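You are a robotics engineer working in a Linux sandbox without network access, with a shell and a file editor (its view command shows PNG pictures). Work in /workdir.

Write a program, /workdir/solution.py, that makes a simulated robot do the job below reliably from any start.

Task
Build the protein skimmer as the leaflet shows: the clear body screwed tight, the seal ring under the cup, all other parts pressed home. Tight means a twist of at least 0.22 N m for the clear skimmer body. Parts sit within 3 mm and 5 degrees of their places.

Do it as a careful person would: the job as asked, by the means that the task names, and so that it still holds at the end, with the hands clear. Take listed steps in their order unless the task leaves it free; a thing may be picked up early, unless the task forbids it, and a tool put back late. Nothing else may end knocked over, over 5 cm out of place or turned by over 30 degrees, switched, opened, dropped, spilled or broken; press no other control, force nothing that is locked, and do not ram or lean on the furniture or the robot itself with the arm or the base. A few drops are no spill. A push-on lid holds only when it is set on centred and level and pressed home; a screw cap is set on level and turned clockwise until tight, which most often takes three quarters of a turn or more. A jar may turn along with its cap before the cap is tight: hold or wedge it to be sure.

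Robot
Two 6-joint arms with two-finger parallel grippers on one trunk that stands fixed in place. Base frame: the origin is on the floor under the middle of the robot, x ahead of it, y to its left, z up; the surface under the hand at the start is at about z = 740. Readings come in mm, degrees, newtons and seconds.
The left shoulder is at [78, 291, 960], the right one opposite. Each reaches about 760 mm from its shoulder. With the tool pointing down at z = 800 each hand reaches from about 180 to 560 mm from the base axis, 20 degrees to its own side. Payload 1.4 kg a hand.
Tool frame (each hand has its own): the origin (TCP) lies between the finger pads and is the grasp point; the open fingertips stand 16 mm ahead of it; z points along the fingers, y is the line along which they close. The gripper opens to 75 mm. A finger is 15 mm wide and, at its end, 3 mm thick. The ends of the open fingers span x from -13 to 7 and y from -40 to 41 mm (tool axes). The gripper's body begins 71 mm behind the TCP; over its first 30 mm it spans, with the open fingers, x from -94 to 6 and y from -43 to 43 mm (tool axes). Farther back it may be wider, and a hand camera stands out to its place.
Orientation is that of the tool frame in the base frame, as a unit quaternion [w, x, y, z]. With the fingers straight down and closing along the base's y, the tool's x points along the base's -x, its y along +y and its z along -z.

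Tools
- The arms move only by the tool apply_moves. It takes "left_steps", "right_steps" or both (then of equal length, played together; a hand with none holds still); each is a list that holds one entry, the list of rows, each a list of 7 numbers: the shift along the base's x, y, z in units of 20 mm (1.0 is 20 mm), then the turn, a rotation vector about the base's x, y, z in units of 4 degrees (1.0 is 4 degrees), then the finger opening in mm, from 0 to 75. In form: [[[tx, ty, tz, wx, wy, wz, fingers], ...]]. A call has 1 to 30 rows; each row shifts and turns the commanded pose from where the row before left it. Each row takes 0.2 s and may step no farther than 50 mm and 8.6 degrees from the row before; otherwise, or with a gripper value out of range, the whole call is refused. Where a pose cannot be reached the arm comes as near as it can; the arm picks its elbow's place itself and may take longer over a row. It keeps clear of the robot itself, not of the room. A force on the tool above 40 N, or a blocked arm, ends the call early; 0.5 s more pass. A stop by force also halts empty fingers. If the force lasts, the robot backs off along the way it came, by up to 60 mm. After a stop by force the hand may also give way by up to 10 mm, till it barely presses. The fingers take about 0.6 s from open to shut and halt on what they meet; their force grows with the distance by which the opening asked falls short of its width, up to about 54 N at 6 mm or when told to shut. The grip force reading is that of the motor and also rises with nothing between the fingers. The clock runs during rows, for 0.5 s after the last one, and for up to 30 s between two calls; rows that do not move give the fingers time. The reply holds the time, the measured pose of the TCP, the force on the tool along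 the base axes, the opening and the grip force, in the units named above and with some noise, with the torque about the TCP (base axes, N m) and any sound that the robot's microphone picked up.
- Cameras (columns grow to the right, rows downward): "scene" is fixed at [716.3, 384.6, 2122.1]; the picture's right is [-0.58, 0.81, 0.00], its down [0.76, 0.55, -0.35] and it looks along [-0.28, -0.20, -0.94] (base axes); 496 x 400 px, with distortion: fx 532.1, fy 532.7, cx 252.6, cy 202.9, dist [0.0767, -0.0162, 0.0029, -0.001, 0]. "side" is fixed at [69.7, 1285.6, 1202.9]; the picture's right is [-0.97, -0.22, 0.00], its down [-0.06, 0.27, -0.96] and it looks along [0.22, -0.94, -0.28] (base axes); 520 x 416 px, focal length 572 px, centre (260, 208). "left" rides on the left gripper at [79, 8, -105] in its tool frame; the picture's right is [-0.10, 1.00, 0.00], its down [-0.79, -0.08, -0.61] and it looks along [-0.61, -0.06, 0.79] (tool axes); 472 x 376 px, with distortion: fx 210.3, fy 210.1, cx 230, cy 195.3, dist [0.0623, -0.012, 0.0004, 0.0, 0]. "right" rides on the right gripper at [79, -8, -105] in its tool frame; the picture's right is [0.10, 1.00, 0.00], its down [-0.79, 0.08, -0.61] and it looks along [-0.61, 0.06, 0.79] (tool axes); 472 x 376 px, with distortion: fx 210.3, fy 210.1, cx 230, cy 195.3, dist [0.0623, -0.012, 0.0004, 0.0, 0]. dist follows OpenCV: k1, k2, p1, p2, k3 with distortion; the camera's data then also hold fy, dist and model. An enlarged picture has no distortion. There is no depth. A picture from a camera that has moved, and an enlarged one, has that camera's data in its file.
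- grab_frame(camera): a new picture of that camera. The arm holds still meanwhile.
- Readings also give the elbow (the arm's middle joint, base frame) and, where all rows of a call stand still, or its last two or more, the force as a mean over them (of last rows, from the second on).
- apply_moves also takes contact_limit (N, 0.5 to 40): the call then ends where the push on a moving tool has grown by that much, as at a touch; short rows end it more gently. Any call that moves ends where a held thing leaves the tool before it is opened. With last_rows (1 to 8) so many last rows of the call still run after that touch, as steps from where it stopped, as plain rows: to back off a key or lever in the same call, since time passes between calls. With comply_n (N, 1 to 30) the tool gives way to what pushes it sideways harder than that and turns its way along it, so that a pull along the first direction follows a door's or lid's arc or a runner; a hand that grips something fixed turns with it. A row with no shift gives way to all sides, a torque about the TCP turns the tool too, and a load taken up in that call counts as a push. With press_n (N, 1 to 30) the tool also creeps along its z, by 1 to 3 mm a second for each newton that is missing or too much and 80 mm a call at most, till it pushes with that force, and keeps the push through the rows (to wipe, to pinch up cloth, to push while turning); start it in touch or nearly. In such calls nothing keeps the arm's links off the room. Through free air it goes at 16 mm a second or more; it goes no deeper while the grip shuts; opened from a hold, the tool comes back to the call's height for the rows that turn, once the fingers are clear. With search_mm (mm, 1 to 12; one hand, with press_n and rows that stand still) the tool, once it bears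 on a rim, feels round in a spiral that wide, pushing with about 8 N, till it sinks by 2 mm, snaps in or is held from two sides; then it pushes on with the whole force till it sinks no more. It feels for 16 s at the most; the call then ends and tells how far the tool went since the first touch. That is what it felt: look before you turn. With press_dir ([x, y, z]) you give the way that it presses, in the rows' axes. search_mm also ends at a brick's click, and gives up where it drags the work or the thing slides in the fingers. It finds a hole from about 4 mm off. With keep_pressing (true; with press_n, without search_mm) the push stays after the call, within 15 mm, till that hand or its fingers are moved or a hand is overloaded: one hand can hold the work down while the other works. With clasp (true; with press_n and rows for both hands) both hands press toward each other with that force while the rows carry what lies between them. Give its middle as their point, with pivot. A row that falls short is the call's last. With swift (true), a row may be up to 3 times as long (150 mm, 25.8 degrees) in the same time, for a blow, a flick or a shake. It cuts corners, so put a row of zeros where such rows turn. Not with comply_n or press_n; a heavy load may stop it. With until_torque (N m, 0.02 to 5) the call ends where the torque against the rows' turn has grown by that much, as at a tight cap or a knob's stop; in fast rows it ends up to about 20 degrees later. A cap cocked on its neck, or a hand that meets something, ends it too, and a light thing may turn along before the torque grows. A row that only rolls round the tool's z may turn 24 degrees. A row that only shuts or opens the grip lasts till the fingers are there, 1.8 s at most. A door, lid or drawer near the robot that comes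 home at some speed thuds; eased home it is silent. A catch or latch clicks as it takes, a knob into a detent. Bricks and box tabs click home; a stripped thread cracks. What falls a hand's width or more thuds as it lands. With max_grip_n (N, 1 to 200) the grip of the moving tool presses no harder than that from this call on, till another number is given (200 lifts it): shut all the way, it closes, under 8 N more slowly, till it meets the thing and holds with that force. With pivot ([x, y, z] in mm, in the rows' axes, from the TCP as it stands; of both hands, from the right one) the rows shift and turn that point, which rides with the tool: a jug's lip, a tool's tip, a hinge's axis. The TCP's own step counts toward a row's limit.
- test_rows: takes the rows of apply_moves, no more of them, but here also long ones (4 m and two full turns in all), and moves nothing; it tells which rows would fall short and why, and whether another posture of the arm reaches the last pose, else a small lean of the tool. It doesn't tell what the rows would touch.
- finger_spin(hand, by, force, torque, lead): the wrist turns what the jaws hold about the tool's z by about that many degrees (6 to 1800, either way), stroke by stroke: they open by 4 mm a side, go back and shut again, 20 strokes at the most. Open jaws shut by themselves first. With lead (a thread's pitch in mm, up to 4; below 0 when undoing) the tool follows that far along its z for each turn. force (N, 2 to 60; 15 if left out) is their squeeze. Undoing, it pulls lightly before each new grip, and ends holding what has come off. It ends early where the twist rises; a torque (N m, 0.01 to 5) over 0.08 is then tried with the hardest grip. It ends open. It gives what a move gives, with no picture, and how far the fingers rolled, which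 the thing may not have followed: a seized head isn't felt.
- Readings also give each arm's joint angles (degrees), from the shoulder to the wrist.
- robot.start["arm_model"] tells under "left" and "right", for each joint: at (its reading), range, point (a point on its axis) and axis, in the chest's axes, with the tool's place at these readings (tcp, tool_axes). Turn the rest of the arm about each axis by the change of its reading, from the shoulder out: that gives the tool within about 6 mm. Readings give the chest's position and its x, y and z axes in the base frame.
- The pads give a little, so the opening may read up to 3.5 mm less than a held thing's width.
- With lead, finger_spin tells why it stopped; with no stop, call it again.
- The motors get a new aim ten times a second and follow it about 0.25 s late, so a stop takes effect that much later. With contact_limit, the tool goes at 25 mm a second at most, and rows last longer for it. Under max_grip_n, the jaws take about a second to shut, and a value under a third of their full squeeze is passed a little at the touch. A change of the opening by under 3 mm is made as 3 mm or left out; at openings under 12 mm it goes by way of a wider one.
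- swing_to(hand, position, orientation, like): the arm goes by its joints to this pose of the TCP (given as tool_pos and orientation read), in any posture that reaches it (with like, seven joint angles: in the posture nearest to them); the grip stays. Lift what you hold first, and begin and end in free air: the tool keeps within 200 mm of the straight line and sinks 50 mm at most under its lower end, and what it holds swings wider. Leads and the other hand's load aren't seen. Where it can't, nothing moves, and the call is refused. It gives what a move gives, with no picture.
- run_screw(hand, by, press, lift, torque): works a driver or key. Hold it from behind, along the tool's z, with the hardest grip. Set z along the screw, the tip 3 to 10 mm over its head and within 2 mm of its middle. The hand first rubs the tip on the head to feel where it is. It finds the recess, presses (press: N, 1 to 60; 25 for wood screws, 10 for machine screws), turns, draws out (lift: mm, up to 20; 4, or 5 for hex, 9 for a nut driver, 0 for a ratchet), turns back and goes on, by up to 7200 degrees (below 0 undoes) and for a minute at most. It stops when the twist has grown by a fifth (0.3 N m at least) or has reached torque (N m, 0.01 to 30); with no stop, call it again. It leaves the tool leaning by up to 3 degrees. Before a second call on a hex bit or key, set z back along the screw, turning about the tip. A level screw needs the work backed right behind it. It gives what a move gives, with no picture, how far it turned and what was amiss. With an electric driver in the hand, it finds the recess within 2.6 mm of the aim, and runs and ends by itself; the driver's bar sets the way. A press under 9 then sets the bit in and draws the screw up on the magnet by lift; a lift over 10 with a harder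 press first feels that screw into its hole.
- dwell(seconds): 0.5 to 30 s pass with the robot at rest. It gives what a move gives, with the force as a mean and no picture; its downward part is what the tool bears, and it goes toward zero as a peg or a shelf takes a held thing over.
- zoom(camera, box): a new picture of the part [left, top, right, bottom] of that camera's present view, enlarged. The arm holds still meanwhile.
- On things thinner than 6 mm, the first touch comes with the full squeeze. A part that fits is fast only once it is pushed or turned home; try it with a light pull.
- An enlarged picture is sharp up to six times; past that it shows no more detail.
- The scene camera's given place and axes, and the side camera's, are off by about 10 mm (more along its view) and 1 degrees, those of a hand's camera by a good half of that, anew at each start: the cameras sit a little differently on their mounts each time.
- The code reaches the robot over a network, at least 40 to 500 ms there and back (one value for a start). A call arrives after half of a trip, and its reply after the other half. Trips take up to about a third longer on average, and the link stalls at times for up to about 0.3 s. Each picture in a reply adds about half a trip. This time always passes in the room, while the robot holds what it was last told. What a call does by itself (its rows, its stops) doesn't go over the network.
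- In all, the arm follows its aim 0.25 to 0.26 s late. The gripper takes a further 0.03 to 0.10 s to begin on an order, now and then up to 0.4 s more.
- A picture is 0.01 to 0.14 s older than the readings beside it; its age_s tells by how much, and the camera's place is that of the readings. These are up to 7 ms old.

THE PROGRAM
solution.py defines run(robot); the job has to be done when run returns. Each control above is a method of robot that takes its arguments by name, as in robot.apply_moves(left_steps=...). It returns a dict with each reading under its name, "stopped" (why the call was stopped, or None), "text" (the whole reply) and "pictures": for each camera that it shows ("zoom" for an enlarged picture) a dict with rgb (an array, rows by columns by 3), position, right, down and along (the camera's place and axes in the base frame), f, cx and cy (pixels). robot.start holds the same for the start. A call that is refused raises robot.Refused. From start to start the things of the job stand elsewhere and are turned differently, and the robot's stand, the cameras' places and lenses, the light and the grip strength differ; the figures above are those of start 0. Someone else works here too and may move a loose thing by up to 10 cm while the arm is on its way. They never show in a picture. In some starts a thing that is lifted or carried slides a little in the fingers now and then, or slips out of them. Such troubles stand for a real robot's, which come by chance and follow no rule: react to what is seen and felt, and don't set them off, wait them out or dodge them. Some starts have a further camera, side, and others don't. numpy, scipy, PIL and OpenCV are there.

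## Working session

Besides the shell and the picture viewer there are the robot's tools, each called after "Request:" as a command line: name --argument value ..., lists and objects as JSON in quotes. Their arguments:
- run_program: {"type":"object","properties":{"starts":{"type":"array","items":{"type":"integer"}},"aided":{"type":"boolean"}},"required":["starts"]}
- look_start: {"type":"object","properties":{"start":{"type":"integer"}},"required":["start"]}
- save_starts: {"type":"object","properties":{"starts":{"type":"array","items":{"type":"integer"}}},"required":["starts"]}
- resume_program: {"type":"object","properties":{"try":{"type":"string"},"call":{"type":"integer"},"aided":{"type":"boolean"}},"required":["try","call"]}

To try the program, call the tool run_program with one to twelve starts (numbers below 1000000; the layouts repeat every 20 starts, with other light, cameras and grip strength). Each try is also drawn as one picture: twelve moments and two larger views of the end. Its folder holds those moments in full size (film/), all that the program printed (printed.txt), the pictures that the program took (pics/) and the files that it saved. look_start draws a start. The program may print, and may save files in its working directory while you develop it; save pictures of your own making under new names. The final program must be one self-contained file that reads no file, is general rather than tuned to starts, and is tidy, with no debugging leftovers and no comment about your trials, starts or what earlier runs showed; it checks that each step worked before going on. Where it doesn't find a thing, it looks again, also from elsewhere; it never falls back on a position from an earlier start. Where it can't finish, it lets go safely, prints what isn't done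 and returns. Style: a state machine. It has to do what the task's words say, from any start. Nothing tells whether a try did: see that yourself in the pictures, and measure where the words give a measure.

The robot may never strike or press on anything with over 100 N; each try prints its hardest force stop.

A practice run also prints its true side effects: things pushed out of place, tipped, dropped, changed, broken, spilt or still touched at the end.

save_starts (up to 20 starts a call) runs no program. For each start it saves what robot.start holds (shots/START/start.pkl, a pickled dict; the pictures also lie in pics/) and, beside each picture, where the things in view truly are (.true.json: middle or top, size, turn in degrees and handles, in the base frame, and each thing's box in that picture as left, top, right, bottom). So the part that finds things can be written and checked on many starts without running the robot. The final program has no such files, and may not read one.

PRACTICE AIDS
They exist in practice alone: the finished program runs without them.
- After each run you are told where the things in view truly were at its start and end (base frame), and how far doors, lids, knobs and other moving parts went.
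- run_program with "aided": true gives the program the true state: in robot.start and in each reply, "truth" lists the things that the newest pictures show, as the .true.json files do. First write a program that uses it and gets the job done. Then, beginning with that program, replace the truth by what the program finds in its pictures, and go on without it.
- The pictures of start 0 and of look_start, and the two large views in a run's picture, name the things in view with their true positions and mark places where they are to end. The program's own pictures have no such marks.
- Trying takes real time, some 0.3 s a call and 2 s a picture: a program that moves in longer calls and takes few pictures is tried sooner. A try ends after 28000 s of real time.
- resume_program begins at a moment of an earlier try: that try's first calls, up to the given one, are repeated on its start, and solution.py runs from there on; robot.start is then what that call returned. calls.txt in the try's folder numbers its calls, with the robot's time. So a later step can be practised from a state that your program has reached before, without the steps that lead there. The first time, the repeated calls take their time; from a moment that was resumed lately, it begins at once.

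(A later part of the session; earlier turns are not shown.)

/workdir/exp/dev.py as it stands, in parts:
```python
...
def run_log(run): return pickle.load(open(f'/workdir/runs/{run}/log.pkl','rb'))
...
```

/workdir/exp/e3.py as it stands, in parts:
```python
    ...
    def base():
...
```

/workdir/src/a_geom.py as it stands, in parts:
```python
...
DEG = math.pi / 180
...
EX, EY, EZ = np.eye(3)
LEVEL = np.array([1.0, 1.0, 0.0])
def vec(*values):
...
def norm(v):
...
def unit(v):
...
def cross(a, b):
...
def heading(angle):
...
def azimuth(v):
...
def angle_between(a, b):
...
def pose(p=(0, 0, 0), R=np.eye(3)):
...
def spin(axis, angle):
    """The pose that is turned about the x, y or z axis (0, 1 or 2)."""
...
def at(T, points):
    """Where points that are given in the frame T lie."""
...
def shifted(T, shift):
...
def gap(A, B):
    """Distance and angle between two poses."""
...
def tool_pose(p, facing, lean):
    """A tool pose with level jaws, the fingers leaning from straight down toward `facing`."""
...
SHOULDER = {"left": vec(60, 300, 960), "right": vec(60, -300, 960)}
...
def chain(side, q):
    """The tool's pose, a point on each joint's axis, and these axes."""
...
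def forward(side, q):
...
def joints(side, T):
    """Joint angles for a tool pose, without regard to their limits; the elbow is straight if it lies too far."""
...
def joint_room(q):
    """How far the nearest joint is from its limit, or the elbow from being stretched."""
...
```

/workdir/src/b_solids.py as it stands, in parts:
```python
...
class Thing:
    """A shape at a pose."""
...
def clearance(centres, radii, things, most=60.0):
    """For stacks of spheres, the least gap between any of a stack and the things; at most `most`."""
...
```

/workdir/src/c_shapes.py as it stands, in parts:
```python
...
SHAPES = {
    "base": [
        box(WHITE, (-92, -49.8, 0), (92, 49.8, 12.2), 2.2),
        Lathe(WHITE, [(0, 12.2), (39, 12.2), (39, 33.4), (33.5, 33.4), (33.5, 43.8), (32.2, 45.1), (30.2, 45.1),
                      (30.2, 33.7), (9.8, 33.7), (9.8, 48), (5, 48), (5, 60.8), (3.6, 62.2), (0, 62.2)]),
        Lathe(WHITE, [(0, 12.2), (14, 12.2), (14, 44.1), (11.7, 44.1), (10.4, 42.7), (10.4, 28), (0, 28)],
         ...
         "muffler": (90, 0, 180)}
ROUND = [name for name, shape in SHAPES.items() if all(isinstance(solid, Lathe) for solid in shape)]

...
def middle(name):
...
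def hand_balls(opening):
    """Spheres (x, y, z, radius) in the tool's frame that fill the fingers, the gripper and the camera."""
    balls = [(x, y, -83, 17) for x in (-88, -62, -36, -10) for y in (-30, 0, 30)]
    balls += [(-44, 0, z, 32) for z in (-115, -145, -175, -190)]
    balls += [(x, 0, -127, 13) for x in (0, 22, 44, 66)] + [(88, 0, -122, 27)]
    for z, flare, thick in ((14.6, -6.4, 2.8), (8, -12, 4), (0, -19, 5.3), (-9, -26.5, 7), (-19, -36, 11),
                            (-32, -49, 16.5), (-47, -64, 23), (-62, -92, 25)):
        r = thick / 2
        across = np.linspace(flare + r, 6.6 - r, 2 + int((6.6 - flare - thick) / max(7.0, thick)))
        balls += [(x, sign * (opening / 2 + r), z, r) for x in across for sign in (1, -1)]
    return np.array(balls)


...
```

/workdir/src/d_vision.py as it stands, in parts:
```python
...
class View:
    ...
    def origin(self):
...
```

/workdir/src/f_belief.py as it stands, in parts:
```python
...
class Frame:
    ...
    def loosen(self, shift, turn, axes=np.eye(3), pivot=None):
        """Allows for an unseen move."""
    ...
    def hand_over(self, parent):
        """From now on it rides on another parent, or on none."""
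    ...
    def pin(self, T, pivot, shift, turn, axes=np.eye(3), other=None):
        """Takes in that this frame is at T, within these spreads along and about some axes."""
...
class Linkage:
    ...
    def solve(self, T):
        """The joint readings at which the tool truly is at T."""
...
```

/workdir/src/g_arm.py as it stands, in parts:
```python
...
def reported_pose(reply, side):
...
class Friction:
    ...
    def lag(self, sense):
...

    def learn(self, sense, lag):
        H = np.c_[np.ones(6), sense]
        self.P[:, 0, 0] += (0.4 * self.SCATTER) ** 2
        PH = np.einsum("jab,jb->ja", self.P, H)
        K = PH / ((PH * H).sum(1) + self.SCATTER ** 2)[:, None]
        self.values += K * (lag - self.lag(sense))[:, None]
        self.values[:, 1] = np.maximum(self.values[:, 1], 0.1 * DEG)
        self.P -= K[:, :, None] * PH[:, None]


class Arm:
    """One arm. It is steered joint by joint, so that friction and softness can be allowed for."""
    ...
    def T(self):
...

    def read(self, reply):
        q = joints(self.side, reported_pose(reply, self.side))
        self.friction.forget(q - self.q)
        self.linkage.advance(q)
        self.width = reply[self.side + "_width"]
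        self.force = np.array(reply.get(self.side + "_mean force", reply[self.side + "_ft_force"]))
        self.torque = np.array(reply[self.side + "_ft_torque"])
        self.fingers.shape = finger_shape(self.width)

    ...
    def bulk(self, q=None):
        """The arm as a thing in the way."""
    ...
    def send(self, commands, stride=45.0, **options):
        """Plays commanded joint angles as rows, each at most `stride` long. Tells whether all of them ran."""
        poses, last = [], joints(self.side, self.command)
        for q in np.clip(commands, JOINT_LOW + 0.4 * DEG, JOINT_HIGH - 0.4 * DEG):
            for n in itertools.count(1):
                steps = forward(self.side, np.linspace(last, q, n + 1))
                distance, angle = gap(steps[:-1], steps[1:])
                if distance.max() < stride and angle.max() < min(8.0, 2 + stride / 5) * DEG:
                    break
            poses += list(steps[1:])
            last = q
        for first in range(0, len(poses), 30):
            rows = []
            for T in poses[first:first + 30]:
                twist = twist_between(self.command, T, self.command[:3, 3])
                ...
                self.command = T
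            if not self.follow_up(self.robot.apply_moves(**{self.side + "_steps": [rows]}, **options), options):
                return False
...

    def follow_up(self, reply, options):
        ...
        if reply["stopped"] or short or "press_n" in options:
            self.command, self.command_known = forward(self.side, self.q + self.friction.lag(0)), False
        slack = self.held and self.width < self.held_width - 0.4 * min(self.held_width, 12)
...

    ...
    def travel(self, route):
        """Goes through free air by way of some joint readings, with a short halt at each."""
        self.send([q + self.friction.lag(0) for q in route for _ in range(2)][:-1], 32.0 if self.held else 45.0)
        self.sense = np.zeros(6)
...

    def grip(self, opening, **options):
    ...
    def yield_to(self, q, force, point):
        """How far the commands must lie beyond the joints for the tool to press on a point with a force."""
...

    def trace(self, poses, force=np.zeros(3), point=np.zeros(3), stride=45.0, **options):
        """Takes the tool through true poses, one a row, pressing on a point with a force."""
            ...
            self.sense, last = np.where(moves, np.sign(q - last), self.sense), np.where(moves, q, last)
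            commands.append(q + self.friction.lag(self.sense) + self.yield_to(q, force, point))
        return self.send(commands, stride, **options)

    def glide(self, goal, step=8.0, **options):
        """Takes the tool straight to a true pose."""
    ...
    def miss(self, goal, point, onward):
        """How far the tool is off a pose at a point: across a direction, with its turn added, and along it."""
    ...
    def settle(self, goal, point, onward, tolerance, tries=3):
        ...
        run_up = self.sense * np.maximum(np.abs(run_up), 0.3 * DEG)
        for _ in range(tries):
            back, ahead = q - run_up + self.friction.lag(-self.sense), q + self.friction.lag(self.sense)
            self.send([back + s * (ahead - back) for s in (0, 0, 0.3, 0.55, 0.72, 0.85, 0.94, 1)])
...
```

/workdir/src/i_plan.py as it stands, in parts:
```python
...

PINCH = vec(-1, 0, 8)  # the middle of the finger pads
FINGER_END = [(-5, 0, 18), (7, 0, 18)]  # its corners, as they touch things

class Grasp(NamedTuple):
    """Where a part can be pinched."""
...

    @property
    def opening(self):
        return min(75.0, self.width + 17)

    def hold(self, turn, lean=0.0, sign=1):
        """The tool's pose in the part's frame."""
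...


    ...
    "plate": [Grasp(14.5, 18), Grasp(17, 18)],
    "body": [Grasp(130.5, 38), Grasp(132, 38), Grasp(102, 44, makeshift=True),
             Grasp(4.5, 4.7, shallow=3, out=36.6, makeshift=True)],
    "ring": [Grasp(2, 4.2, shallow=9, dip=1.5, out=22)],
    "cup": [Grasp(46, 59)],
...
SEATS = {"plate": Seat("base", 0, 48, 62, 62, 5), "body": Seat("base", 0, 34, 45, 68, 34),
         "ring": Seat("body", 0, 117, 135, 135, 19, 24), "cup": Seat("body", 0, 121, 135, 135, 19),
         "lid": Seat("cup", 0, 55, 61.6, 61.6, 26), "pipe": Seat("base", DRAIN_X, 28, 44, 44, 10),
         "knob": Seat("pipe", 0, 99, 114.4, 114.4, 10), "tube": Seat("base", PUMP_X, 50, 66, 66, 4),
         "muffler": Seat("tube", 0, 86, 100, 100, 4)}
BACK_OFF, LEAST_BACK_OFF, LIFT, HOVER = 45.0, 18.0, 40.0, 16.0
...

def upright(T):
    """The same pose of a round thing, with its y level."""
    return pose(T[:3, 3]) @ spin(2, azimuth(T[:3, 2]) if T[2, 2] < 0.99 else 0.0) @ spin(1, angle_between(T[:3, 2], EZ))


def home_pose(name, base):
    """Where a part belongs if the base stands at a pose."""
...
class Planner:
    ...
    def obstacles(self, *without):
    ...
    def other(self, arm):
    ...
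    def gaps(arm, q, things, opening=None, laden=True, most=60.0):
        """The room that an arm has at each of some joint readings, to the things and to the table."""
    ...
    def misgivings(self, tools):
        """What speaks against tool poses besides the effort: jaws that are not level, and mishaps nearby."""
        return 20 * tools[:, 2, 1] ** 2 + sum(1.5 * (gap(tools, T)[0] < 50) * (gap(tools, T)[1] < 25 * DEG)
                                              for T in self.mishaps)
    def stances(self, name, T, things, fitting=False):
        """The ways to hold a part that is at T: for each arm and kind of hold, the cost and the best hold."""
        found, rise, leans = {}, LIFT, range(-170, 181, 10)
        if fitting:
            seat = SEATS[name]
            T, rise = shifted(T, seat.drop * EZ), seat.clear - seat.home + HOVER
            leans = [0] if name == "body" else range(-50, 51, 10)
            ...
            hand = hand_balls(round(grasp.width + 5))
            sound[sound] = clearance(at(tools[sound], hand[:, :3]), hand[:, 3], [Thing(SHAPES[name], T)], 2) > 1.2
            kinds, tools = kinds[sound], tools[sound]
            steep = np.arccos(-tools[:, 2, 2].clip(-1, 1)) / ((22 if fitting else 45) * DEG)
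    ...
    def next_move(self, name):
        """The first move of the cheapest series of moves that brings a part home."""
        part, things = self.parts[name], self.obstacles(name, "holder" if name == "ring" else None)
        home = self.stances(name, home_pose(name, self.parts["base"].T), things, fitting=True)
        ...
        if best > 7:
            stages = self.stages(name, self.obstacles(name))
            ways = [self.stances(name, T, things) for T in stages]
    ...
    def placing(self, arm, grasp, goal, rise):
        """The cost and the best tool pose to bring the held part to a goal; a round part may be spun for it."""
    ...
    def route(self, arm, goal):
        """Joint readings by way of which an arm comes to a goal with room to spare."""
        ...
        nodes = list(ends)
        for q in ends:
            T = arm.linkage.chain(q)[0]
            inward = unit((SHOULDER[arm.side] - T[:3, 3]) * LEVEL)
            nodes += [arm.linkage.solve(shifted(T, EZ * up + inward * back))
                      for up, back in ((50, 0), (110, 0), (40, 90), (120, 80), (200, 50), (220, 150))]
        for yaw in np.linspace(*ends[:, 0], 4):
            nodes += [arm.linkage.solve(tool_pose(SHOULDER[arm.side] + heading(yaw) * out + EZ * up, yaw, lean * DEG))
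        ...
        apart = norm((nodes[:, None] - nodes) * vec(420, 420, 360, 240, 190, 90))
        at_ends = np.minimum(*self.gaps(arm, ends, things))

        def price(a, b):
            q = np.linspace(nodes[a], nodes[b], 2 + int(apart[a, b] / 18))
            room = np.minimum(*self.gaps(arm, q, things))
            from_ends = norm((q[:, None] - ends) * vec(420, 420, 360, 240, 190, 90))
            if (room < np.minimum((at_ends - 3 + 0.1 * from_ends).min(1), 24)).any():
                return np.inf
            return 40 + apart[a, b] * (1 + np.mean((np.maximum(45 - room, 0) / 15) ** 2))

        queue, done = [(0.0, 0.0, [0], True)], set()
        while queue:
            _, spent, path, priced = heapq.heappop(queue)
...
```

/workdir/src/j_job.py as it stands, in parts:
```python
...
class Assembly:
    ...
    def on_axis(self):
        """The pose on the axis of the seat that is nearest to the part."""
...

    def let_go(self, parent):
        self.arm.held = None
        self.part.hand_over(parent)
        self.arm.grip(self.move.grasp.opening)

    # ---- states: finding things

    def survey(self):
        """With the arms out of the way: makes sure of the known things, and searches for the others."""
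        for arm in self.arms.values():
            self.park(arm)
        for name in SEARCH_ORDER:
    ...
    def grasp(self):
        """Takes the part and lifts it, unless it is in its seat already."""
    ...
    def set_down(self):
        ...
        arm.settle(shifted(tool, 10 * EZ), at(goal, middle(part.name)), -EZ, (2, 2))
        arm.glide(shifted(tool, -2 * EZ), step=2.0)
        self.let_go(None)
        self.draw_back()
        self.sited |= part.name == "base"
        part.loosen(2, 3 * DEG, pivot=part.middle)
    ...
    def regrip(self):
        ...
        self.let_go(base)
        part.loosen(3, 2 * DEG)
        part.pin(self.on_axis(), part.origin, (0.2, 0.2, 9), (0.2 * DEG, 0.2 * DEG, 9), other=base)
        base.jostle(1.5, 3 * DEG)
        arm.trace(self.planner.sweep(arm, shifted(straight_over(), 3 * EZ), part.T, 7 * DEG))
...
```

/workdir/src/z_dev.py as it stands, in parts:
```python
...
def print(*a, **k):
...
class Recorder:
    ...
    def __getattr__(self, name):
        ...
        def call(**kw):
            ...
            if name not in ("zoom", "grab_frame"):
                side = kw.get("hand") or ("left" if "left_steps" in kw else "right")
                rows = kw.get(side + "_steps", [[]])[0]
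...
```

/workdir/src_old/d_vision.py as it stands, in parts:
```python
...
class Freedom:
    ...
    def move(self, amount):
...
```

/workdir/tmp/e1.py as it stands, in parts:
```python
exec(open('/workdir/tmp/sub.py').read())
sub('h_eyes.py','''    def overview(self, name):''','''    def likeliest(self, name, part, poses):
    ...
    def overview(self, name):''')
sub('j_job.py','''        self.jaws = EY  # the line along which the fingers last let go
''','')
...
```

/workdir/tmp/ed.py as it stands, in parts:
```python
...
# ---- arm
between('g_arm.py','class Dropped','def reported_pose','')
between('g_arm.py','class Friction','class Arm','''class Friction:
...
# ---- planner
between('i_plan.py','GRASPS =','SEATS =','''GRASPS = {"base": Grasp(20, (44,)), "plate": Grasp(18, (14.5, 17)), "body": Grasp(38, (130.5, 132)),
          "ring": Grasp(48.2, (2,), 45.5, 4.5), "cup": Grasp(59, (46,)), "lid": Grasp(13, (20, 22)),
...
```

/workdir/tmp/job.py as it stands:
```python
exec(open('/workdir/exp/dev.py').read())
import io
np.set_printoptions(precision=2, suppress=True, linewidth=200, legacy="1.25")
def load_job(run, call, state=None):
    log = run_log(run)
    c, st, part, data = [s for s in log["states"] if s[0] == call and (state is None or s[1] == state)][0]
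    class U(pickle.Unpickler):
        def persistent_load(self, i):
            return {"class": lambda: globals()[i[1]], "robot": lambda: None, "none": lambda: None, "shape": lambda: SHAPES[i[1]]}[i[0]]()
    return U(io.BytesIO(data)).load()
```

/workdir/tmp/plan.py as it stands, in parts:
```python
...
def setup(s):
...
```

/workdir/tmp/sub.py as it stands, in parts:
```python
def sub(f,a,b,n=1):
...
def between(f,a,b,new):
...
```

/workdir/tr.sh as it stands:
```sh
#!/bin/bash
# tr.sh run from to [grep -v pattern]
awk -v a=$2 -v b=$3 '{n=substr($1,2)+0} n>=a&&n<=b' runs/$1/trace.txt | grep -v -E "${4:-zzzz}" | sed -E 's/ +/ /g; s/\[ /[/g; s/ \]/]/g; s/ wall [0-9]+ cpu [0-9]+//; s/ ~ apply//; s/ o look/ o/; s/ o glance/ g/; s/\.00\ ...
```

```bash
cd /workdir && ./tr.sh 029_start3 40 75 | cut -c1-190 | head -70; cat tmp/t1.py | head -30
```

```text
[40] g right *base 0.82/1/343/9.3; holder 0.81/0/73/0.7; base 0.74/0/134/1.8; tube 0.83/0/35/0.7; cup 0.56/0/55/1.0; plate 0.99/0/47/0.3; lid 0.96/0/41/0.2; ring 0.52/0/38/0.2; muffler 0.93/
[41] r 9 [350.4 -130.3 996.4] F [-2.3 -1.9 -1.4] M [-0.01 -0.01 -0.04] w 75 0.10 
[42] g right holder 0.80/0/33/3.0; base 0.77/0/143/0.8; pipe 0.71/0/34/0.4; lid 0.97/0/42/0.2; plate 0.94/0/49/0.2; ring 0.74/0/72/0.3; knob 0.99/0/34/0.1
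[43] r 15 [345.3 -324.4 994.5] F [4.7 0.2 1.7] M [-0.01 0.03 0.06] w 75 0 
[44] g right holder 0.83/0/80/1.7; tube 0.95/0/32/0.8; cup 0.76/0/51/0.4; lid 1/0/39/0.5; ring 0.58/0/58/0.1; muffler 0.93/0/47/0.7; knob 0.66/0/34/0.3
[45] r 8 [335.7 -195.6 995.3] F [1.5 -0.6 1.9] M [0.01 0.06 0.02] w 75 0 
[46] g right holder 0.87/0/72/2.5; base 0.70/0/203/1.2; tube 0.88/0/36/0.5; body 0.79/0/56/0.2; cup 0.82/0/55/0.6; plate 1/0/52/0.4; lid 0.97/0/46/0.2; ring 0.57/0/51/0.1; muffler 0.96/0/37/
[47] r 11 [148.7 -517.9 1019.8] F [0.1 0.9 -0.9] M [-0.02 0.08 0] w 75 0.10 
[47] truth [469, 130, 773] 0 9 [740, 806] base [469, 130, 773] 9 0
[47] == explore base left 
[47] truth [469, 130, 773] 0 9 [740, 806] base [469, 130, 773] 9 0
[47] == choose base left 
[47] == reach base left 
[48] l 18 [465.8 128.9 877.4] F [-8.8 4.1 -0.1] M [-0.07 0.03 -0.02] w 37.10 0 
[49] g left base 0.86/1/290/3.3; body 0.78/0/74/0.7; holder 0.83/0/85/0.8; tube 0.57/0/36/0.3; plate 0.83/0/59/0.3; lid 0.95/0/52/0.1; ring 0.68/0/64/0.2; knob 0.97/0/36/0.1; muffler 0.83/0/
[50] o left base 0.91/1/562/0.4
[51] l 1 [469.3 128 840.7] F [-5.3 1.6 0.7] M [0.02 0.06 0.01] w 37.10 0.10 
[52] o left base 0.92/1/578/1.0
[53] l 8 [468.3 130.6 815.2] F [1.5 -0.1 1.2] M [0 0.07 0.03] w 37.10 0 
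[54] o left base 0.92/1/547/0.8
[55] l 8 [468.9 132.5 793.4] F [-1.1 -0.5 0.7] M [-0.01 0.02 0.02] w 37.10 0 
[55] == close_in base left 
[56] l 8 [469.3 131.8 790.2] F [-3.9 1.7 2.8] M [-0.02 0.03 0.02] w 37.10 0.20 
[57] o left base 0.89/0/537/0.4
[57] truth [469, 130, 773] 0 9 [740, 806] base [469, 130, 773] 9 0
[57] == grasp base left 
[58] l 2 [468.8 131.2 790.4] F [-4.6 1.9 2.6] M [-0.09 -0.01 0.02] w 19 51.20 
[59] l 8 [468.6 132.1 806.9] F [-1.6 0 -8] M [-0.08 -0.07 0.05] w 19 50.80 
[60] o left fingers 0.85/1/98/0.6; base 0.90/0/374/0.3
[60] truth [469, 131, 787] 1 9 [753, 822] base [469, 131, 787] 9 1
[60] == set_down base left 
[61] l 7 [359.6 88.4 805] F [5.1 -3.4 -8.6] M [-0.03 -0.03 -0.06] w 19 51.10 
[62] o left fingers 0.86/0/100/0.5; base 0.90/0/374/0.1
[63] g left base 0.86/0/364/0.1; plate 0.96/2/72/3.0; cup 0.49/0/27/1.0; 
[64] l 8 [362.4 85.6 792.5] F [1.7 -0.1 -4.1] M [0.03 0.04 -0.02] w 19 50.90 
[65] l 8 [358.3 84 792.5] F [1.6 -1.1 -6.8] M [0.04 -0.06 -0.02] w 19 50.70 
[66] l 8 [357.8 85.7 792.4] F [2.2 -0.7 -6.3] M [0.02 -0.12 -0.06] w 19 50.70 
[67] l 3 [358.3 85.2 791.5] F [0.4 -0.3 -1.8] M [0.22 0.06 -0.05] w 19 50.60 
[68] l 2 [358.5 84.2 791.3] F [1.2 -0.6 0.3] M [0 0 -0.03] w 37.10 0 
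[69] l 8 [357.1 83.8 846.9] F [0.4 0.3 -1] M [0.01 -0.02 -0.05] w 37.10 0.20 
[70] o left base 0.90/0/571/0.7
[70] truth [360, 86, 773] 0 0 [740, 806] base [360, 86, 773] 0 0
[70] == choose base left 
[70] == reach plate left [116.68 -48.02 0.02]
[71] l 3 [335.8 -28.6 863.9] F [-6 6 0.1] M [-0.05 -0.06 0.06] w 34 0.10 
[72] g left base 0.87/1/222/2.4; holder 0.58/0/41/0.2; plate 0.94/0/68/0.5; lid 0.94/0/23/0.2; ring 0.42/0/41/0.2; knob 0.96/0/23/0.1; 
[73] o left plate 0.87/1/282/0.7
[74] l 1 [338.9 -32.7 826.9] F [-0.3 0 0.8] M [-0.01 0.02 -0.02] w 34 0.10 
[75] o left plate 0.83/2/291/1.5
exec(open('/workdir/tmp/job.py').read())
for run in sorted(glob.glob('/workdir/runs/029*')):
    run=os.path.basename(run); log=run_log(run)
    for c,st,part,_ in log['states']:
        if st=='grasp':
            job=load_job(run,c,st); arm=job.arm; r=job.part; g=job.move.grasp
            L=inv(r.T)@arm.T; want=r.T@job.move.hold
            tips=at(arm.T,[(x,y*(g.opening/2+1),16) for x in (-5.2,6.7) for y in (-1,1)])
            own=clearance(tips,0.,[r]); 
            nxt=[k for k in log['calls'] if k[0]==c+1][0][3]
            print(run[4:],c,part,'h%g'%g.height,'lean %d'%(angle_between(L[:3,2],-EZ)/DEG),'steep %d'%(angle_between(arm.T[:3,2],-EZ)/DEG),'off',(inv(want)@arm.T)[:3,3].round(1),'tip z %.1f'%(tips[:,2].min()-740),'own %.1f'%own,'F',arm.force,'w',nxt[arm.side+'_width'])
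```

```bash
cd /workdir && export OMP_NUM_THREADS=1 && cat > tmp/t2.py <<'E'
exec(open('/workdir/tmp/job.py').read())
res=collections.defaultdict(list)
for run in sorted(glob.glob('/workdir/runs/02[4-9]*')):
    run=os.path.basename(run)
    try: log=run_log(run)
    except Exception: continue
    calls={k[0]:k for k in log['calls']}
    for c,st,part,_ in log['states']:
        if st=='grasp' and c+2 in calls and calls[c+2][1]=='apply_moves':
            a,b=calls[c+1],calls[c+2]
            side='left' if 'left_steps' in b[2] else 'right'
            if len(b[2][side+'_steps'][0]) not in (8,9): continue
            Ta,Tb=reported_pose(a[3],side),reported_pose(b[3],side)
            q=joints(side,Tb); T,p,ax=chain(side,q)
            lev=cross(ax,T[:3,3]-p)@EZ
            comp=(lev**2/Arm.STIFFNESS).sum()
            short=40-(Tb[2,3]-Ta[2,3])
            res[part].append((round(short,1),round(comp,1),round(short/comp,1)))
for k,v in res.items(): print(k,np.median([x[2] for x in v]),v)
E
python3 tmp/t2.py
```

```text
knob 1.15 [(3.1, 5.4, 0.6), (5.1, 2.8, 1.9), (1.1, 1.7, 0.7), (6.0, 3.8, 1.6)]
tube 0.7 [(2.0, 2.7, 0.7), (2.5, 1.1, 2.3), (-3.0, 3.2, -0.9)]
muffler 0.75 [(1.8, 4.3, 0.4), (1.9, 1.7, 1.1), (8.5, 3.0, 2.9), (7.1, 3.5, 2.0), (-0.7, 2.3, -0.3), (-3.6, 2.2, -1.7)]
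base 7.1 [(23.4, 2.8, 8.2), (27.1, 4.9, 5.5), (22.0, 3.5, 6.3), (29.1, 4.9, 5.9), (24.6, 3.5, 7.1), (23.5, 2.9, 8.2), (24.0, 2.4, 9.9)]
plate 0.6 [(10.5, 4.6, 2.3), (0.3, 1.8, 0.2), (1.0, 1.7, 0.6), (3.4, 2.8, 1.2), (0.7, 1.8, 0.4), (-0.3, 1.7, -0.2), (0.6, 1.3, 0.4), (4.4, 2.7, 1.6), (2.6, 2.4, 1.1)]
body 2.2 [(5.7, 2.1, 2.7), (7.0, 4.0, 1.7), (5.8, 1.7, 3.3), (11.0, 4.2, 2.6), (3.6, 2.2, 1.6), (7.0, 2.4, 3.0), (6.9, 3.1, 2.3), (4.9, 1.8, 2.8), (9.9, 4.2, 2.3), (0.5, 1.7, 0.3), (2.0, 1.8, 1.1), (20.3, 9.3, 2.2), (4.3, 3.1, 1.4), (3.1, 2.5, 1.3), (13.7, 5.0, 2.8), (4.5, 2.9, 1.5), (3.6, 2.0, 1.8), (36.3, 6.3, 5.7), (7.8, 2.4, 3.3), (4.5, 2.3, 2.0), (4.1, 2.3, 1.8)]
ring 1.3 [(0.6, 2.0, 0.3), (-0.8, 1.2, -0.7), (2.3, 3.5, 0.7), (13.9, 5.9, 2.3), (6.2, 3.3, 1.9), (14.1, 3.4, 4.1), (3.4, 2.7, 1.3)]
cup 0.6 [(3.1, 2.8, 1.1), (4.7, 3.2, 1.5), (1.0, 1.6, 0.6), (-2.1, 1.9, -1.1), (2.1, 1.3, 1.6), (-1.6, 2.7, -0.6), (0.5, 1.8, 0.3)]
lid 1.6 [(10.0, 4.6, 2.2), (4.0, 2.5, 1.6), (3.1, 1.6, 2.0), (2.4, 1.6, 1.5), (-0.4, 0.9, -0.5), (0.4, 4.7, 0.1), (14.6, 2.6, 5.5)]
pipe 0.9 [(1.4, 1.6, 0.9), (-0.7, 1.3, -0.6), (2.2, 1.9, 1.2)]
```

```bash
cd /workdir && export OMP_NUM_THREADS=1 && cp -r src tmp/src_029 && cat > tmp/e.py <<'E'
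exec(open('/workdir/tmp/sub.py').read())
# weights
sub('c_shapes.py','ROUND = [name','WEIGHTS = {"base": 6.5, "body": 1.7}  # N; the other parts hardly weigh an arm down\nROUND = [name')
sub('c_shapes.py','((14.6, -6.4, 2.8), (8, -12, 4),','((17.1, -6, 2.8), (13, -8, 3.2), (8, -12, 4),')
sub('g_arm.py','''    def read(self, reply):''','''    @property
    def weight(self):
        return WEIGHTS.get(self.held.name, 0.0) if self.held else 0.0

    def read(self, reply):''')
sub('g_arm.py','forward(self.side, self.q + self.friction.lag(0)), False','forward(self.side, self.lead(self.q, 0)), False')
sub('g_arm.py','self.send([q + self.friction.lag(0) for q in route','self.send([self.lead(q, 0) for q in route')
sub('g_arm.py','''    def trace(self, poses''','''    def lead(self, q, sense):
        """The command that brings the joints to q, against their friction and the weight of what is held."""
        command = q + self.friction.lag(sense)
        if self.weight:
            centre = at(self.linkage.chain(q)[0] @ self.held.local, middle(self.held.name))
            command += self.yield_to(q, self.weight * EZ, centre)
        return command

    def trace(self, poses''')
sub('g_arm.py','commands.append(q + self.friction.lag(self.sense) + self.yield_to(q, force, point))','commands.append(self.lead(q, self.sense) + self.yield_to(q, force, point))')
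between('g_arm.py','        for _ in range(tries):\n            back, ahead',None,'''        unspoilt = copy.deepcopy(self.friction)
        for _ in range(tries):
            back, ahead = self.lead(q - run_up, -self.sense), self.lead(q, self.sense)
            self.send([back + s * (ahead - back) for s in (0, 0, 0.3, 0.55, 0.72, 0.85, 0.94, 1)])
            self.friction.learn(self.sense, q - self.q + self.friction.lag(self.sense))
            if (self.miss(goal, point, onward) < tolerance).all():
                return
        if tries > 2 and self.miss(goal, point, onward).max() > 4.5:  # it is held up by more than friction
            self.friction = unspoilt
''')
sub('g_arm.py','self.friction.learn(self.sense, q - self.q + self.friction.lag(self.sense))','self.friction.learn(self.sense, q - self.q)')
sub('g_arm.py','''    def learn(self, sense, lag):
''','''    def learn(self, sense, shortfall):
''')
sub('g_arm.py','K * (lag - self.lag(sense))[:, None]','K * shortfall[:, None]')
# grasps
sub('i_plan.py','PINCH = vec(-1, 0, 8)','PINCH = vec(0, 0, 10.5)')
sub('i_plan.py','[(-5, 0, 18), (7, 0, 18)]','[(-5, 0, 18.5), (7, 0, 18.5)]')
sub('i_plan.py','Grasp(102, 44, makeshift=True)','Grasp(102, 48, makeshift=True)')
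sub('i_plan.py','Grasp(2, 4.2, shallow=9, dip=1.5, out=22)','Grasp(2, 4.2, shallow=7.5, dip=3, out=22)')
between('i_plan.py','def upright(T):','def home_pose','''def upright(T):
    """The same pose of a round thing, with its y level."""
    return T if T[2, 2] > 0.99 else pose(T[:3, 3]) @ spin(2, azimuth(T[:3, 2])) @ spin(1, angle_between(T[:3, 2], EZ))


''')
sub('i_plan.py','sum(1.5 * (gap(tools, T)[0] < 50)','sum(3.0 * (gap(tools, T)[0] < 50)')
sub('i_plan.py','''        found, rise, leans = {}, LIFT, range(-170, 181, 10)
''','''        found, rise, leans = {}, LIFT, range(-170, 181, 10)
        close = [Thing(SHAPES[name], T)] + [thing for thing in things if name == "ring" and thing is self.parts["holder"]]
        things = [thing for thing in things if thing not in close]
''')
sub('i_plan.py','''            sound[sound] = clearance(at(tools[sound], hand[:, :3]), hand[:, 3], [Thing(SHAPES[name], T)], 2) > 1.2
''','''            sound[sound] = clearance(at(tools[sound], hand[:, :3]) - grasp.dip * EZ, hand[:, 3], close, 2) > 1.2
''')
sub('i_plan.py','self.obstacles(name, "holder" if name == "ring" else None)','self.obstacles(name)')
# router
between('i_plan.py','        for q in ends:\n            T = arm.linkage.chain(q)[0]\n            inward','        for yaw in np.linspace','''        at_ends = np.minimum(*self.gaps(arm, ends, things))
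        for q, room in zip(ends, at_ends):
            T = arm.linkage.chain(q)[0]
            inward = unit((SHOULDER[arm.side] - T[:3, 3]) * LEVEL)
            nodes += [arm.linkage.solve(shifted(T, EZ * up + inward * back))
                      for up, back in ((50, 0), (110, 0), (40, 90), (120, 80), (200, 50), (220, 150))]
            if room < 30:
                aside = shifted(T, 35 * heading(np.arange(0, 360, 45) * DEG) + 10 * EZ)
                postures = arm.linkage.solve(aside)
                k = np.argmax(self.gaps(arm, postures, things)[0] - 100 * (joint_room(postures) < 2 * DEG))
                nodes += [arm.linkage.solve(shifted(aside[k], EZ * up)) for up in (0, 60, 140)]
''')
sub('i_plan.py','''        at_ends = np.minimum(*self.gaps(arm, ends, things))

        def price''','''
        def price''')
between('i_plan.py','            if (room < np.minimum((at_ends','\n        queue, done','''            wanted = np.minimum((at_ends - 3 + 0.1 * from_ends).min(1), 24)
            if (room < np.minimum(wanted, 10)).any():
                return np.inf
            tight = 80 * np.maximum(wanted - room, 0).max()
            return 40 + tight + apart[a, b] * (1 + np.mean((np.maximum(45 - room, 0) / 15) ** 2))
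''')
# job
sub('j_job.py','''        arm.glide(shifted(tool, -2 * EZ), step=2.0)
''','''        arm.glide(shifted(tool, -2 * EZ), step=2.0)
        if arm.weight:
            arm.trace([arm.T] * 2, -arm.weight * EZ, part.middle)
''')
between('j_job.py','    def let_go(self, parent):','    # ---- states: finding','''    def let_go(self, parent):
        """Opens the fingers. A body that is left on its thread is known to be in line with the base."""
        arm, part = self.arm, self.part
        arm.held = None
        part.hand_over(parent)
        arm.grip(self.move.grasp.opening)
        if parent and part.name == "body":
            part.loosen(3, 2 * DEG)
            part.pin(self.on_axis(), part.origin, (0.2, 0.2, 9), (0.2 * DEG, 0.2 * DEG, 9), other=parent)

''')
sub('j_job.py','''        part.loosen(3, 2 * DEG)
        part.pin(self.on_axis(), part.origin, (0.2, 0.2, 9), (0.2 * DEG, 0.2 * DEG, 9), other=base)
        base.jostle''','''        base.jostle''')
E
python3 tmp/e.py && sed -n '/def route/,$p' src/i_plan.py && sed -n 1,40p exp/dev.py && grep -n "class Thing" -A32 src/b_solids.py
```

```text
    def route(self, arm, goal):
        """Joint readings by way of which an arm comes to a goal with room to spare."""
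        things = self.obstacles() + [self.other(arm).bulk()]
        ends = np.array([arm.q, goal])
        nodes = list(ends)
        at_ends = np.minimum(*self.gaps(arm, ends, things))
        for q, room in zip(ends, at_ends):
            T = arm.linkage.chain(q)[0]
            inward = unit((SHOULDER[arm.side] - T[:3, 3]) * LEVEL)
            nodes += [arm.linkage.solve(shifted(T, EZ * up + inward * back))
                      for up, back in ((50, 0), (110, 0), (40, 90), (120, 80), (200, 50), (220, 150))]
            if room < 30:
                aside = shifted(T, 35 * heading(np.arange(0, 360, 45) * DEG) + 10 * EZ)
                postures = arm.linkage.solve(aside)
                k = np.argmax(self.gaps(arm, postures, things)[0] - 100 * (joint_room(postures) < 2 * DEG))
                nodes += [arm.linkage.solve(shifted(aside[k], EZ * up)) for up in (0, 60, 140)]
        for yaw in np.linspace(*ends[:, 0], 4):
            nodes += [arm.linkage.solve(tool_pose(SHOULDER[arm.side] + heading(yaw) * out + EZ * up, yaw, lean * DEG))
                      for out, up, lean in ((200, 40, 0), (260, 140, 25), (380, 190, 55))]
        nodes = np.array(nodes)
        nodes[2:] = nodes[2:].clip(JOINT_LOW + 5 * DEG, JOINT_HIGH - 5 * DEG)
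        apart = norm((nodes[:, None] - nodes) * vec(420, 420, 360, 240, 190, 90))

        def price(a, b):
            q = np.linspace(nodes[a], nodes[b], 2 + int(apart[a, b] / 18))
            room = np.minimum(*self.gaps(arm, q, things))
            from_ends = norm((q[:, None] - ends) * vec(420, 420, 360, 240, 190, 90))
            wanted = np.minimum((at_ends - 3 + 0.1 * from_ends).min(1), 24)
            if (room < np.minimum(wanted, 10)).any():
                return np.inf
            tight = 80 * np.maximum(wanted - room, 0).max()
            return 40 + tight + apart[a, b] * (1 + np.mean((np.maximum(45 - room, 0) / 15) ** 2))

        queue, done = [(0.0, 0.0, [0], True)], set()
        while queue:
            _, spent, path, priced = heapq.heappop(queue)
            node = path[-1]
            if node in done:
                continue
            if not priced:
                spent += price(path[-2], node)
                if np.isfinite(spent):
                    heapq.heappush(queue, (spent + apart[node, 1], spent, path, True))
            elif node == 1:
                return nodes[path[1:]]
            else:
                done.add(node)
                for onward in set(range(len(nodes))) - done:
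                    guess = spent + 40 + apart[node, onward] + apart[onward, 1]
                    heapq.heappush(queue, (guess, spent, path + [onward], False))
        raise Trouble(f"there is no free way for the {arm.side} arm")
# offline helpers
import glob, os, json, pickle, time, sys
def tool_axes(f,l): return tool_pose((0,0,0),f,l)[:3,:3]
for _f in sorted(glob.glob('/workdir/src/[a-y]_*.py')): exec(compile(open(_f).read(),_f,'exec'))
exec(open('/workdir/exp/common.py').read())
def draw(view,things,world=None,scale=2,crop=None):
    world=things if world is None else world
    im=cv2.resize(np.clip(view.rgb*(150/view.table.max()),0,255).astype(np.uint8),None,fx=scale,fy=scale,interpolation=cv2.INTER_CUBIC)
    for t in things:
        o=Outline(view,t,world,spacing=4)
        for p,tr in zip(o.pixels(),o.trust):
            cv2.circle(im,(int(((p[0]+.5)*scale-.5)*16),int(((p[1]+.5)*scale-.5)*16)),14,(0,255,0) if tr==1 else (255,255,0),-1,cv2.LINE_AA,4)
    return im
def sheet(ims,cols,name='/workdir/tmp/a.png'):
    h=max(i.shape[0] for i in ims); w=max(i.shape[1] for i in ims)
    ims=[cv2.copyMakeBorder(i,0,h-i.shape[0],0,w-i.shape[1],0) for i in ims]
    while len(ims)%cols: ims.append(ims[0]*0)
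    cv2.imwrite(name,np.vstack([np.hstack(ims[i:i+cols]) for i in range(0,len(ims),cols)])[:,:,::-1])
def aim_view(view,things,world,reach):
    sh,sc=best_shifts(view,things,world,reach)[0],0
    u=view.project(things[0].origin)
    view.T=turned(view.T,turn_onto(view.rays(u+sh),view.rays(u)),view.origin)
    return sh,sc
def calibrate(make,params,items,iters=3,reaches=(4,3),fixed=(),prior=1.5,verbose=True):
    """items: (view, thing, extra world, freedom factory); thing.shape is set from make(params)"""
    names=[n for n in params if n not in fixed]; p0=dict(params)
    for it in range(iters):
        shape=make(params); H=np.eye(len(names))/prior**2; g=np.array([(p0[n]-params[n])/prior**2 for n in names]); sup=[]
        alts=[make({**params,n:params[n]+0.02}) for n in names]
        for view,thing,extra,mk in items:
            if hasattr(thing,'w'): shape=make(params,thing.w); alts=[make({**params,n:params[n]+0.02},thing.w) for n in names]
            thing.shape=shape; world=[thing]+extra
            fr=mk(view,thing); sup+=fit([(view,thing)],world,[fr],reaches)
            o=Outline(view,thing,world,spacing=3)
            if len(o)<10: continue
            o.search(reaches[-1]); m,w=o.misfit(1.5); sl=o.slopes(); pts=o.points()
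            Jp=np.c_[sl,cross(pts-fr.pivot,sl)]@fr.basis*(1 if thing in fr.members else -1)
            sp=3*norm(thing.origin-view.origin)/view.f
            def allpts(sh):
                return [ (at(T,p),t@T[:3,:3].T) for s in sh if s.fitted for T in [thing.T@s.place] for p,t in s.edges(at(inv(T),view.origin),sp)]
149:class Thing:
150-    """A shape at a pose."""
151-
152-    def __init__(self, shape, T):
153-        self.shape, self.T = shape, T
154-
155-    @property
156-    def origin(self):
157-        return self.T[:3, 3]
158-
159-    @property
160-    def axis(self):
161-        return self.T[:3, 2]
162-
163-    def corners(self):
164-        """Points, in its own frame, between which all of it lies."""
165-        return np.vstack([at(solid.place, solid.points) for solid in self.shape])
166-
167-
168-def cast(things, eye, rays, through=()):
169-    """Distance, colour and upward part of the normal where each ray first meets something."""
170-    with np.errstate(all="ignore"):
171-        far = np.where(rays[:, 2] < -0.05, (TABLE - 0.5 - eye[2]) / rays[:, 2], np.inf)
172-        x, y, _ = (eye + rays * far[:, None]).T
173-        colour = np.where((np.abs(x - 600) < 320) & (np.abs(y) < 560), BLUE_TOP, UNKNOWN)
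174-    up = np.ones(len(rays))
175-    far = far + 30
176-    for thing in things:
177-        for solid in thing.shape:
178-            if solid.colour in through:
179-                continue
180-            T = thing.T @ solid.place
181-            to = at(T, solid.middle) - eye
```

```bash
cd /workdir && export OMP_NUM_THREADS=1 && cat > tmp/t1.py <<'E'
exec(open('/workdir/tmp/job.py').read())
for run,c,st in (('029_start5',350,'line_up'),('029_start3',516,'line_up'),('029_start12',493,'recover')):
    job=load_job(run,c,st); arm=job.arm; P=job.planner
    if st=='line_up':
        seat=SEATS[job.part.name]; rise=seat.clear-seat.home+HOVER
        cost,tool=P.placing(arm,job.move.grasp,job.seat(seat.home+seat.drop),rise); goal=arm.linkage.solve(shifted(tool,rise*EZ))
    else: goal=joints(arm.side, tool_pose((150, 520 * arm.sign, 1020), -15 * DEG * arm.sign, 22 * DEG))
    t=time.time()
    try:
        r=P.route(arm,goal); things=P.obstacles()+[P.other(arm).bulk()]
        qs=[arm.q,*r]
        print(run,job.part.name,'%.1fs'%(time.time()-t),[ (arm.linkage.chain(b)[0][:3,3].round(), round(np.minimum(*P.gaps(arm,np.linspace(a,b,30),things)).min(),1)) for a,b in zip(qs,qs[1:])], 'from',arm.T[:3,3].round())
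    except Trouble as e: print(run,e)
E
python3 tmp/t1.py; (python3 tmp/plan.py 0 1 2 3 4 5 6 7 8 9 > tmp/pa.txt 2>&1 & python3 tmp/plan.py 10 11 12 13 14 15 16 17 18 19 > tmp/pb.txt 2>&1; wait); cat tmp/pa.txt tmp/pb.txt
```

```text
029_start5 lid 0.3s [(array([380., -25., 867.]), 16.1), (array([ 287.,  128., 1133.]), 34.7), (array([ 300.,  120., 1005.]), 14.0)] from [356.  -0. 797.]
029_start3 knob 0.2s [(array([415., -73., 805.]), 18.0), (array([447., -53., 997.]), 38.3), (array([ 476.,   56., 1035.]), 60.0), (array([427.,  83., 919.]), 14.0)] from [440. -48. 795.]
029_start12 lid 0.0s [(array([ 144., -522., 1019.]), 33.4)] from [ 465. -216.  805.]
0 15s edge 144 cost 23 5s plate:[5]L0 body:[11]L70>L0 ring:[8]R0 cup:[3]R10 lid:[5]R20 pipe:[4]L10 knob:[6]L0 tube:[3]R0 muffler:[15]R90>R50>L10
1 14s edge 248 cost 27 R0->(360,-20,119) 5s plate:[7]L20 body:[10]R70>R0 ring:[5]R10 cup:[3]R10 lid:[5]R20 pipe:[5]L10 knob:[8]L30 tube:[3]R0 muffler:[14]L40m21>L20
2 17s edge 184 cost 22 5s plate:[5]L0 body:[17]L120>L60>L0 ring:[5]R10 cup:[3]R10 lid:[5]R20 pipe:[3]L10 knob:[6]L0 tube:[5]R20 muffler:[9]R50>R10
3 17s edge 228 cost 27 L0->(345,80,0) 5s plate:[5]L0 body:[9]L60>L0 ring:[8]R0>L0 cup:[4]R20 lid:[5]R20 pipe:[4]L10 knob:[6]L10 tube:[3]R0 muffler:[16]R80>R50>L0
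4 15s edge 316 cost 32 R0->(390,-80,90) 4s plate:[6]R0 body:[9]R60>R0 ring:[7]R10 cup:[7]R40 lid:[8]R40 pipe:[4]L10 knob:[6]L10 tube:[4]R10 muffler:[15]R90>R50>R0
5 14s edge 188 cost 24 L0->(300,100,0) 6s plate:[5]L0 body:[10]L70>L0 ring:[7]R10 cup:[4]R20 lid:[4]L10 pipe:[3]L10 knob:[5]L0 tube:[3]R0 muffler:[9]R50>L0
6 21s edge 212 cost 76 14s plate:[5]L0 body:[10]L80>L0 ring:FAIL cup:[4]R20 lid:[5]R20 pipe:[4]L10 knob:[6]L10 tube:[4]R10 muffler:[9]R50>L0
7 16s edge 256 cost 26 R10->(330,-140,90) 5s plate:[6]R0 body:[15]L110>L60>R0 ring:[4]R0 cup:[3]R10 lid:[4]R10 pipe:[7]L40 knob:[7]R0 tube:[3]R0 muffler:[9]R50>R0
8 13s edge 188 cost 25 R0->(360,-20,45) 5s plate:[5]L0 body:[10]L50>L0 ring:[5]R10 cup:[4]R20 lid:[5]R20 pipe:[4]L10 knob:[6]L10 tube:[4]R10 muffler:[10]R50
9 19s edge 160 cost 26 5s plate:[5]L0 body:[16]L110>R60>R0 ring:[5]R0 cup:[3]R10 lid:[5]R20 pipe:[7]L30 knob:[10]R10 tube:[3]R0 muffler:[9]R50>R0
10 14s edge 156 cost 23 L0->(300,-60,75) 6s plate:[7]R20 body:[9]L70>R0 ring:[5]R0 cup:[3]R10 lid:[5]R20 pipe:[3]L10 knob:[6]L0 tube:[3]R10 muffler:[12]R50>R0
11 15s edge 248 cost 27 L0->(315,40,90) 5s plate:[5]L0 body:[10]L70>L0 ring:[5]R10 cup:[4]R10 lid:[6]R30 pipe:[4]L10 knob:[8]L30 tube:[4]R0 muffler:[9]R50>R0
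12 20s edge 264 cost 50 L0m37->(465,100,-105) 4s plate:[5]L0 body:[19]L100>L60>L0 ring:[5]L10 cup:[7]R40 lid:[8]R0>L20 pipe:[8]L40>L10 knob:[6]L10 tube:[6]L30 muffler:[21]R110m21>R50>L10
13 12s edge 240 cost 23 L0->(315,-60,90) 5s plate:[7]L20 body:[9]R50>R0 ring:[5]R0 cup:[4]R20 lid:[4]R10 pipe:[3]L10 knob:[6]L0 tube:[3]R0 muffler:[11]R50
14 12s edge 216 cost 18 5s plate:[6]L0 body:[9]L60>R0 ring:[5]R0 cup:[3]R10 lid:[4]R10 pipe:[4]L10 knob:[6]R0 tube:[3]R0 muffler:[10]R50
15 21s edge 276 cost 79 R0->(345,-80,90) 10s plate:[6]L0 body:[9]R70>R0 ring:FAIL cup:[3]R10 lid:[4]R10 pipe:[4]L10 knob:[6]R0 tube:[7]R30 muffler:[15]R100>R50>R0
16 13s edge 196 cost 23 L0->(315,60,0) 5s plate:[6]L0 body:[9]L50>L0 ring:[6]R10 cup:[4]R20 lid:[5]R20 pipe:[4]L0 knob:[6]L0 tube:[3]R0 muffler:[9]R50>L0
17 21s edge 204 cost 27 L0->(315,-40,180) 5s plate:[5]L0 body:[22]L100m102>L60>R0 ring:[6]R10 cup:[3]R10 lid:[4]R10 pipe:[4]L10 knob:[6]R10 tube:[4]R0 muffler:[15]R90>R50>R10
18 17s edge 300 cost 39 L10->(450,100,105) 4s plate:[5]L0 body:[10]L60>L0 ring:[10]R10>L10 cup:[7]R40 lid:[5]L20 pipe:[4]L10 knob:[8]L30 tube:[5]R20 muffler:[16]R90>R50
19 25s edge 300 cost 92 L10->(375,-40,90) 10s plate:[6]L0 body:[27]L140m102>R60>R0 ring:FAIL cup:[3]R10 lid:[5]L20 pipe:[4]L10 knob:[10]L40 tube:[6]R30 muffler:[15]R90>R50>R0
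```

```bash
cd /workdir && export OMP_NUM_THREADS=1 && cat > tmp/t1.py <<'E'
import sys; sys.argv=sys.argv[:1]
exec(open('/workdir/tmp/plan.py').read().split("if __name__")[0])
for s in range(20):
    parts,arms,P=setup(s); h=parts['holder']; r=parts['ring']
    st=P.stances('ring',r.T,P.obstacles('ring','base','plate','body'))
    d=[norm(r.origin[:2]-sh[:2]).round() for sh in SHOULDER.values()]
    side='left' if d[0]<d[1] else 'right'
    print(s,r.origin.round(),'yaw %.0f'%(azimuth(h.T[:3,0])/DEG),'bearing %.0f'%(azimuth(r.origin-SHOULDER[side])/DEG),d,sorted((round(v[0],1),k[0][0],int(k[2]),int(k[3])) for k,v in st.items())[:5])
E
python3 tmp/t1.py
```

```text
0 [ 278. -206.  759.] yaw -101 bearing 23 [np.float64(551.0), np.float64(237.0)] [(np.float64(3.0), 'r', 0, -1), (np.float64(3.0), 'r', 0, 1)]
1 [ 434. -262.  759.] yaw 108 bearing 6 [np.float64(675.0), np.float64(376.0)] [(np.float64(0.0), 'r', 0, -1), (np.float64(0.1), 'r', 10, -1), (np.float64(0.9), 'r', 0, 1), (np.float64(1.1), 'r', 10, 1)]
2 [ 522. -184.  759.] yaw -86 bearing 14 [np.float64(669.0), np.float64(476.0)] [(np.float64(0.1), 'r', 10, 1), (np.float64(1.1), 'r', 10, -1), (np.float64(2.1), 'r', 0, -1)]
3 [ 497. -183.  759.] yaw -91 bearing 15 [np.float64(652.0), np.float64(453.0)] [(np.float64(0.0), 'r', 0, 1), (np.float64(0.1), 'r', 10, 1), (np.float64(0.9), 'r', 0, -1), (np.float64(1.1), 'r', 10, -1)]
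4 [ 578. -266.  759.] yaw -87 bearing 4 [np.float64(767.0), np.float64(519.0)] [(np.float64(1.6), 'r', 10, 1), (np.float64(2.5), 'r', 10, -1)]
5 [ 452. -152.  759.] yaw -91 bearing 21 [np.float64(599.0), np.float64(419.0)] [(np.float64(0.0), 'r', 0, 1), (np.float64(0.1), 'r', 10, 1), (np.float64(1.0), 'r', 0, -1), (np.float64(1.2), 'r', 10, -1)]
6 [544. -53. 759.] yaw -107 bearing 27 [np.float64(599.0), np.float64(543.0)] []
7 [ 467. -244.  759.] yaw -98 bearing 8 [np.float64(679.0), np.float64(411.0)] [(np.float64(0.0), 'r', 0, 1), (np.float64(0.1), 'r', 10, 1), (np.float64(0.9), 'r', 0, -1), (np.float64(1.1), 'r', 10, -1)]
8 [ 343. -258.  759.] yaw -57 bearing 8 [np.float64(626.0), np.float64(286.0)] [(np.float64(0.0), 'r', 0, 1), (np.float64(0.1), 'r', 10, 1), (np.float64(1.0), 'r', 0, -1), (np.float64(1.2), 'r', 10, -1)]
9 [ 332. -213.  759.] yaw -68 bearing 18 [np.float64(580.0), np.float64(285.0)] [(np.float64(0.0), 'r', 0, 1), (np.float64(0.0), 'r', 10, 1), (np.float64(0.9), 'r', 0, -1), (np.float64(1.1), 'r', 10, -1)]
10 [ 311. -235.  759.] yaw -88 bearing 15 [np.float64(591.0), np.float64(259.0)] [(np.float64(0.0), 'r', 0, 1), (np.float64(0.9), 'r', 0, -1), (np.float64(2.7), 'r', 10, -1), (np.float64(3.5), 'r', 10, 1)]
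11 [478. -98. 759.] yaw -83 bearing 26 [np.float64(577.0), np.float64(464.0)] [(np.float64(0.1), 'r', 10, 1), (np.float64(0.6), 'r', 0, 1), (np.float64(1.0), 'r', 0, -1), (np.float64(1.2), 'r', 10, -1)]
12 [416. -49. 759.] yaw -93 bearing 35 [np.float64(499.0), np.float64(435.0)] [(np.float64(0.1), 'l', 10, 1), (np.float64(0.1), 'r', 0, 1), (np.float64(0.1), 'r', 10, 1), (np.float64(1.0), 'r', 0, -1), (np.float64(1.2), 'r', 10, -1)]
13 [ 415. -255.  759.] yaw -117 bearing 7 [np.float64(659.0), np.float64(358.0)] [(np.float64(0.1), 'r', 0, 1), (np.float64(0.1), 'r', 10, 1), (np.float64(1.0), 'r', 0, -1), (np.float64(1.2), 'r', 10, -1)]
14 [ 453. -277.  759.] yaw -95 bearing 3 [np.float64(698.0), np.float64(394.0)] [(np.float64(0.0), 'r', 0, 1), (np.float64(0.1), 'r', 10, 1), (np.float64(0.9), 'r', 0, -1), (np.float64(1.1), 'r', 10, -1)]
15 [ 634. -237.  759.] yaw -94 bearing 6 [np.float64(786.0), np.float64(577.0)] []
16 [ 315. -300.  759.] yaw -62 bearing 0 [np.float64(651.0), np.float64(255.0)] [(np.float64(0.0), 'r', 0, 1), (np.float64(1.0), 'r', 0, -1), (np.float64(1.2), 'r', 10, -1), (np.float64(1.2), 'r', 10, 1)]
17 [ 578. -226.  759.] yaw -119 bearing 8 [np.float64(738.0), np.float64(523.0)] [(np.float64(1.3), 'r', 10, -1)]
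18 [ 561. -194.  759.] yaw -112 bearing 12 [np.float64(704.0), np.float64(512.0)] [(np.float64(1.2), 'r', 10, -1)]
19 [625. -89. 759.] yaw -115 bearing 20 [np.float64(686.0), np.float64(603.0)] []
```

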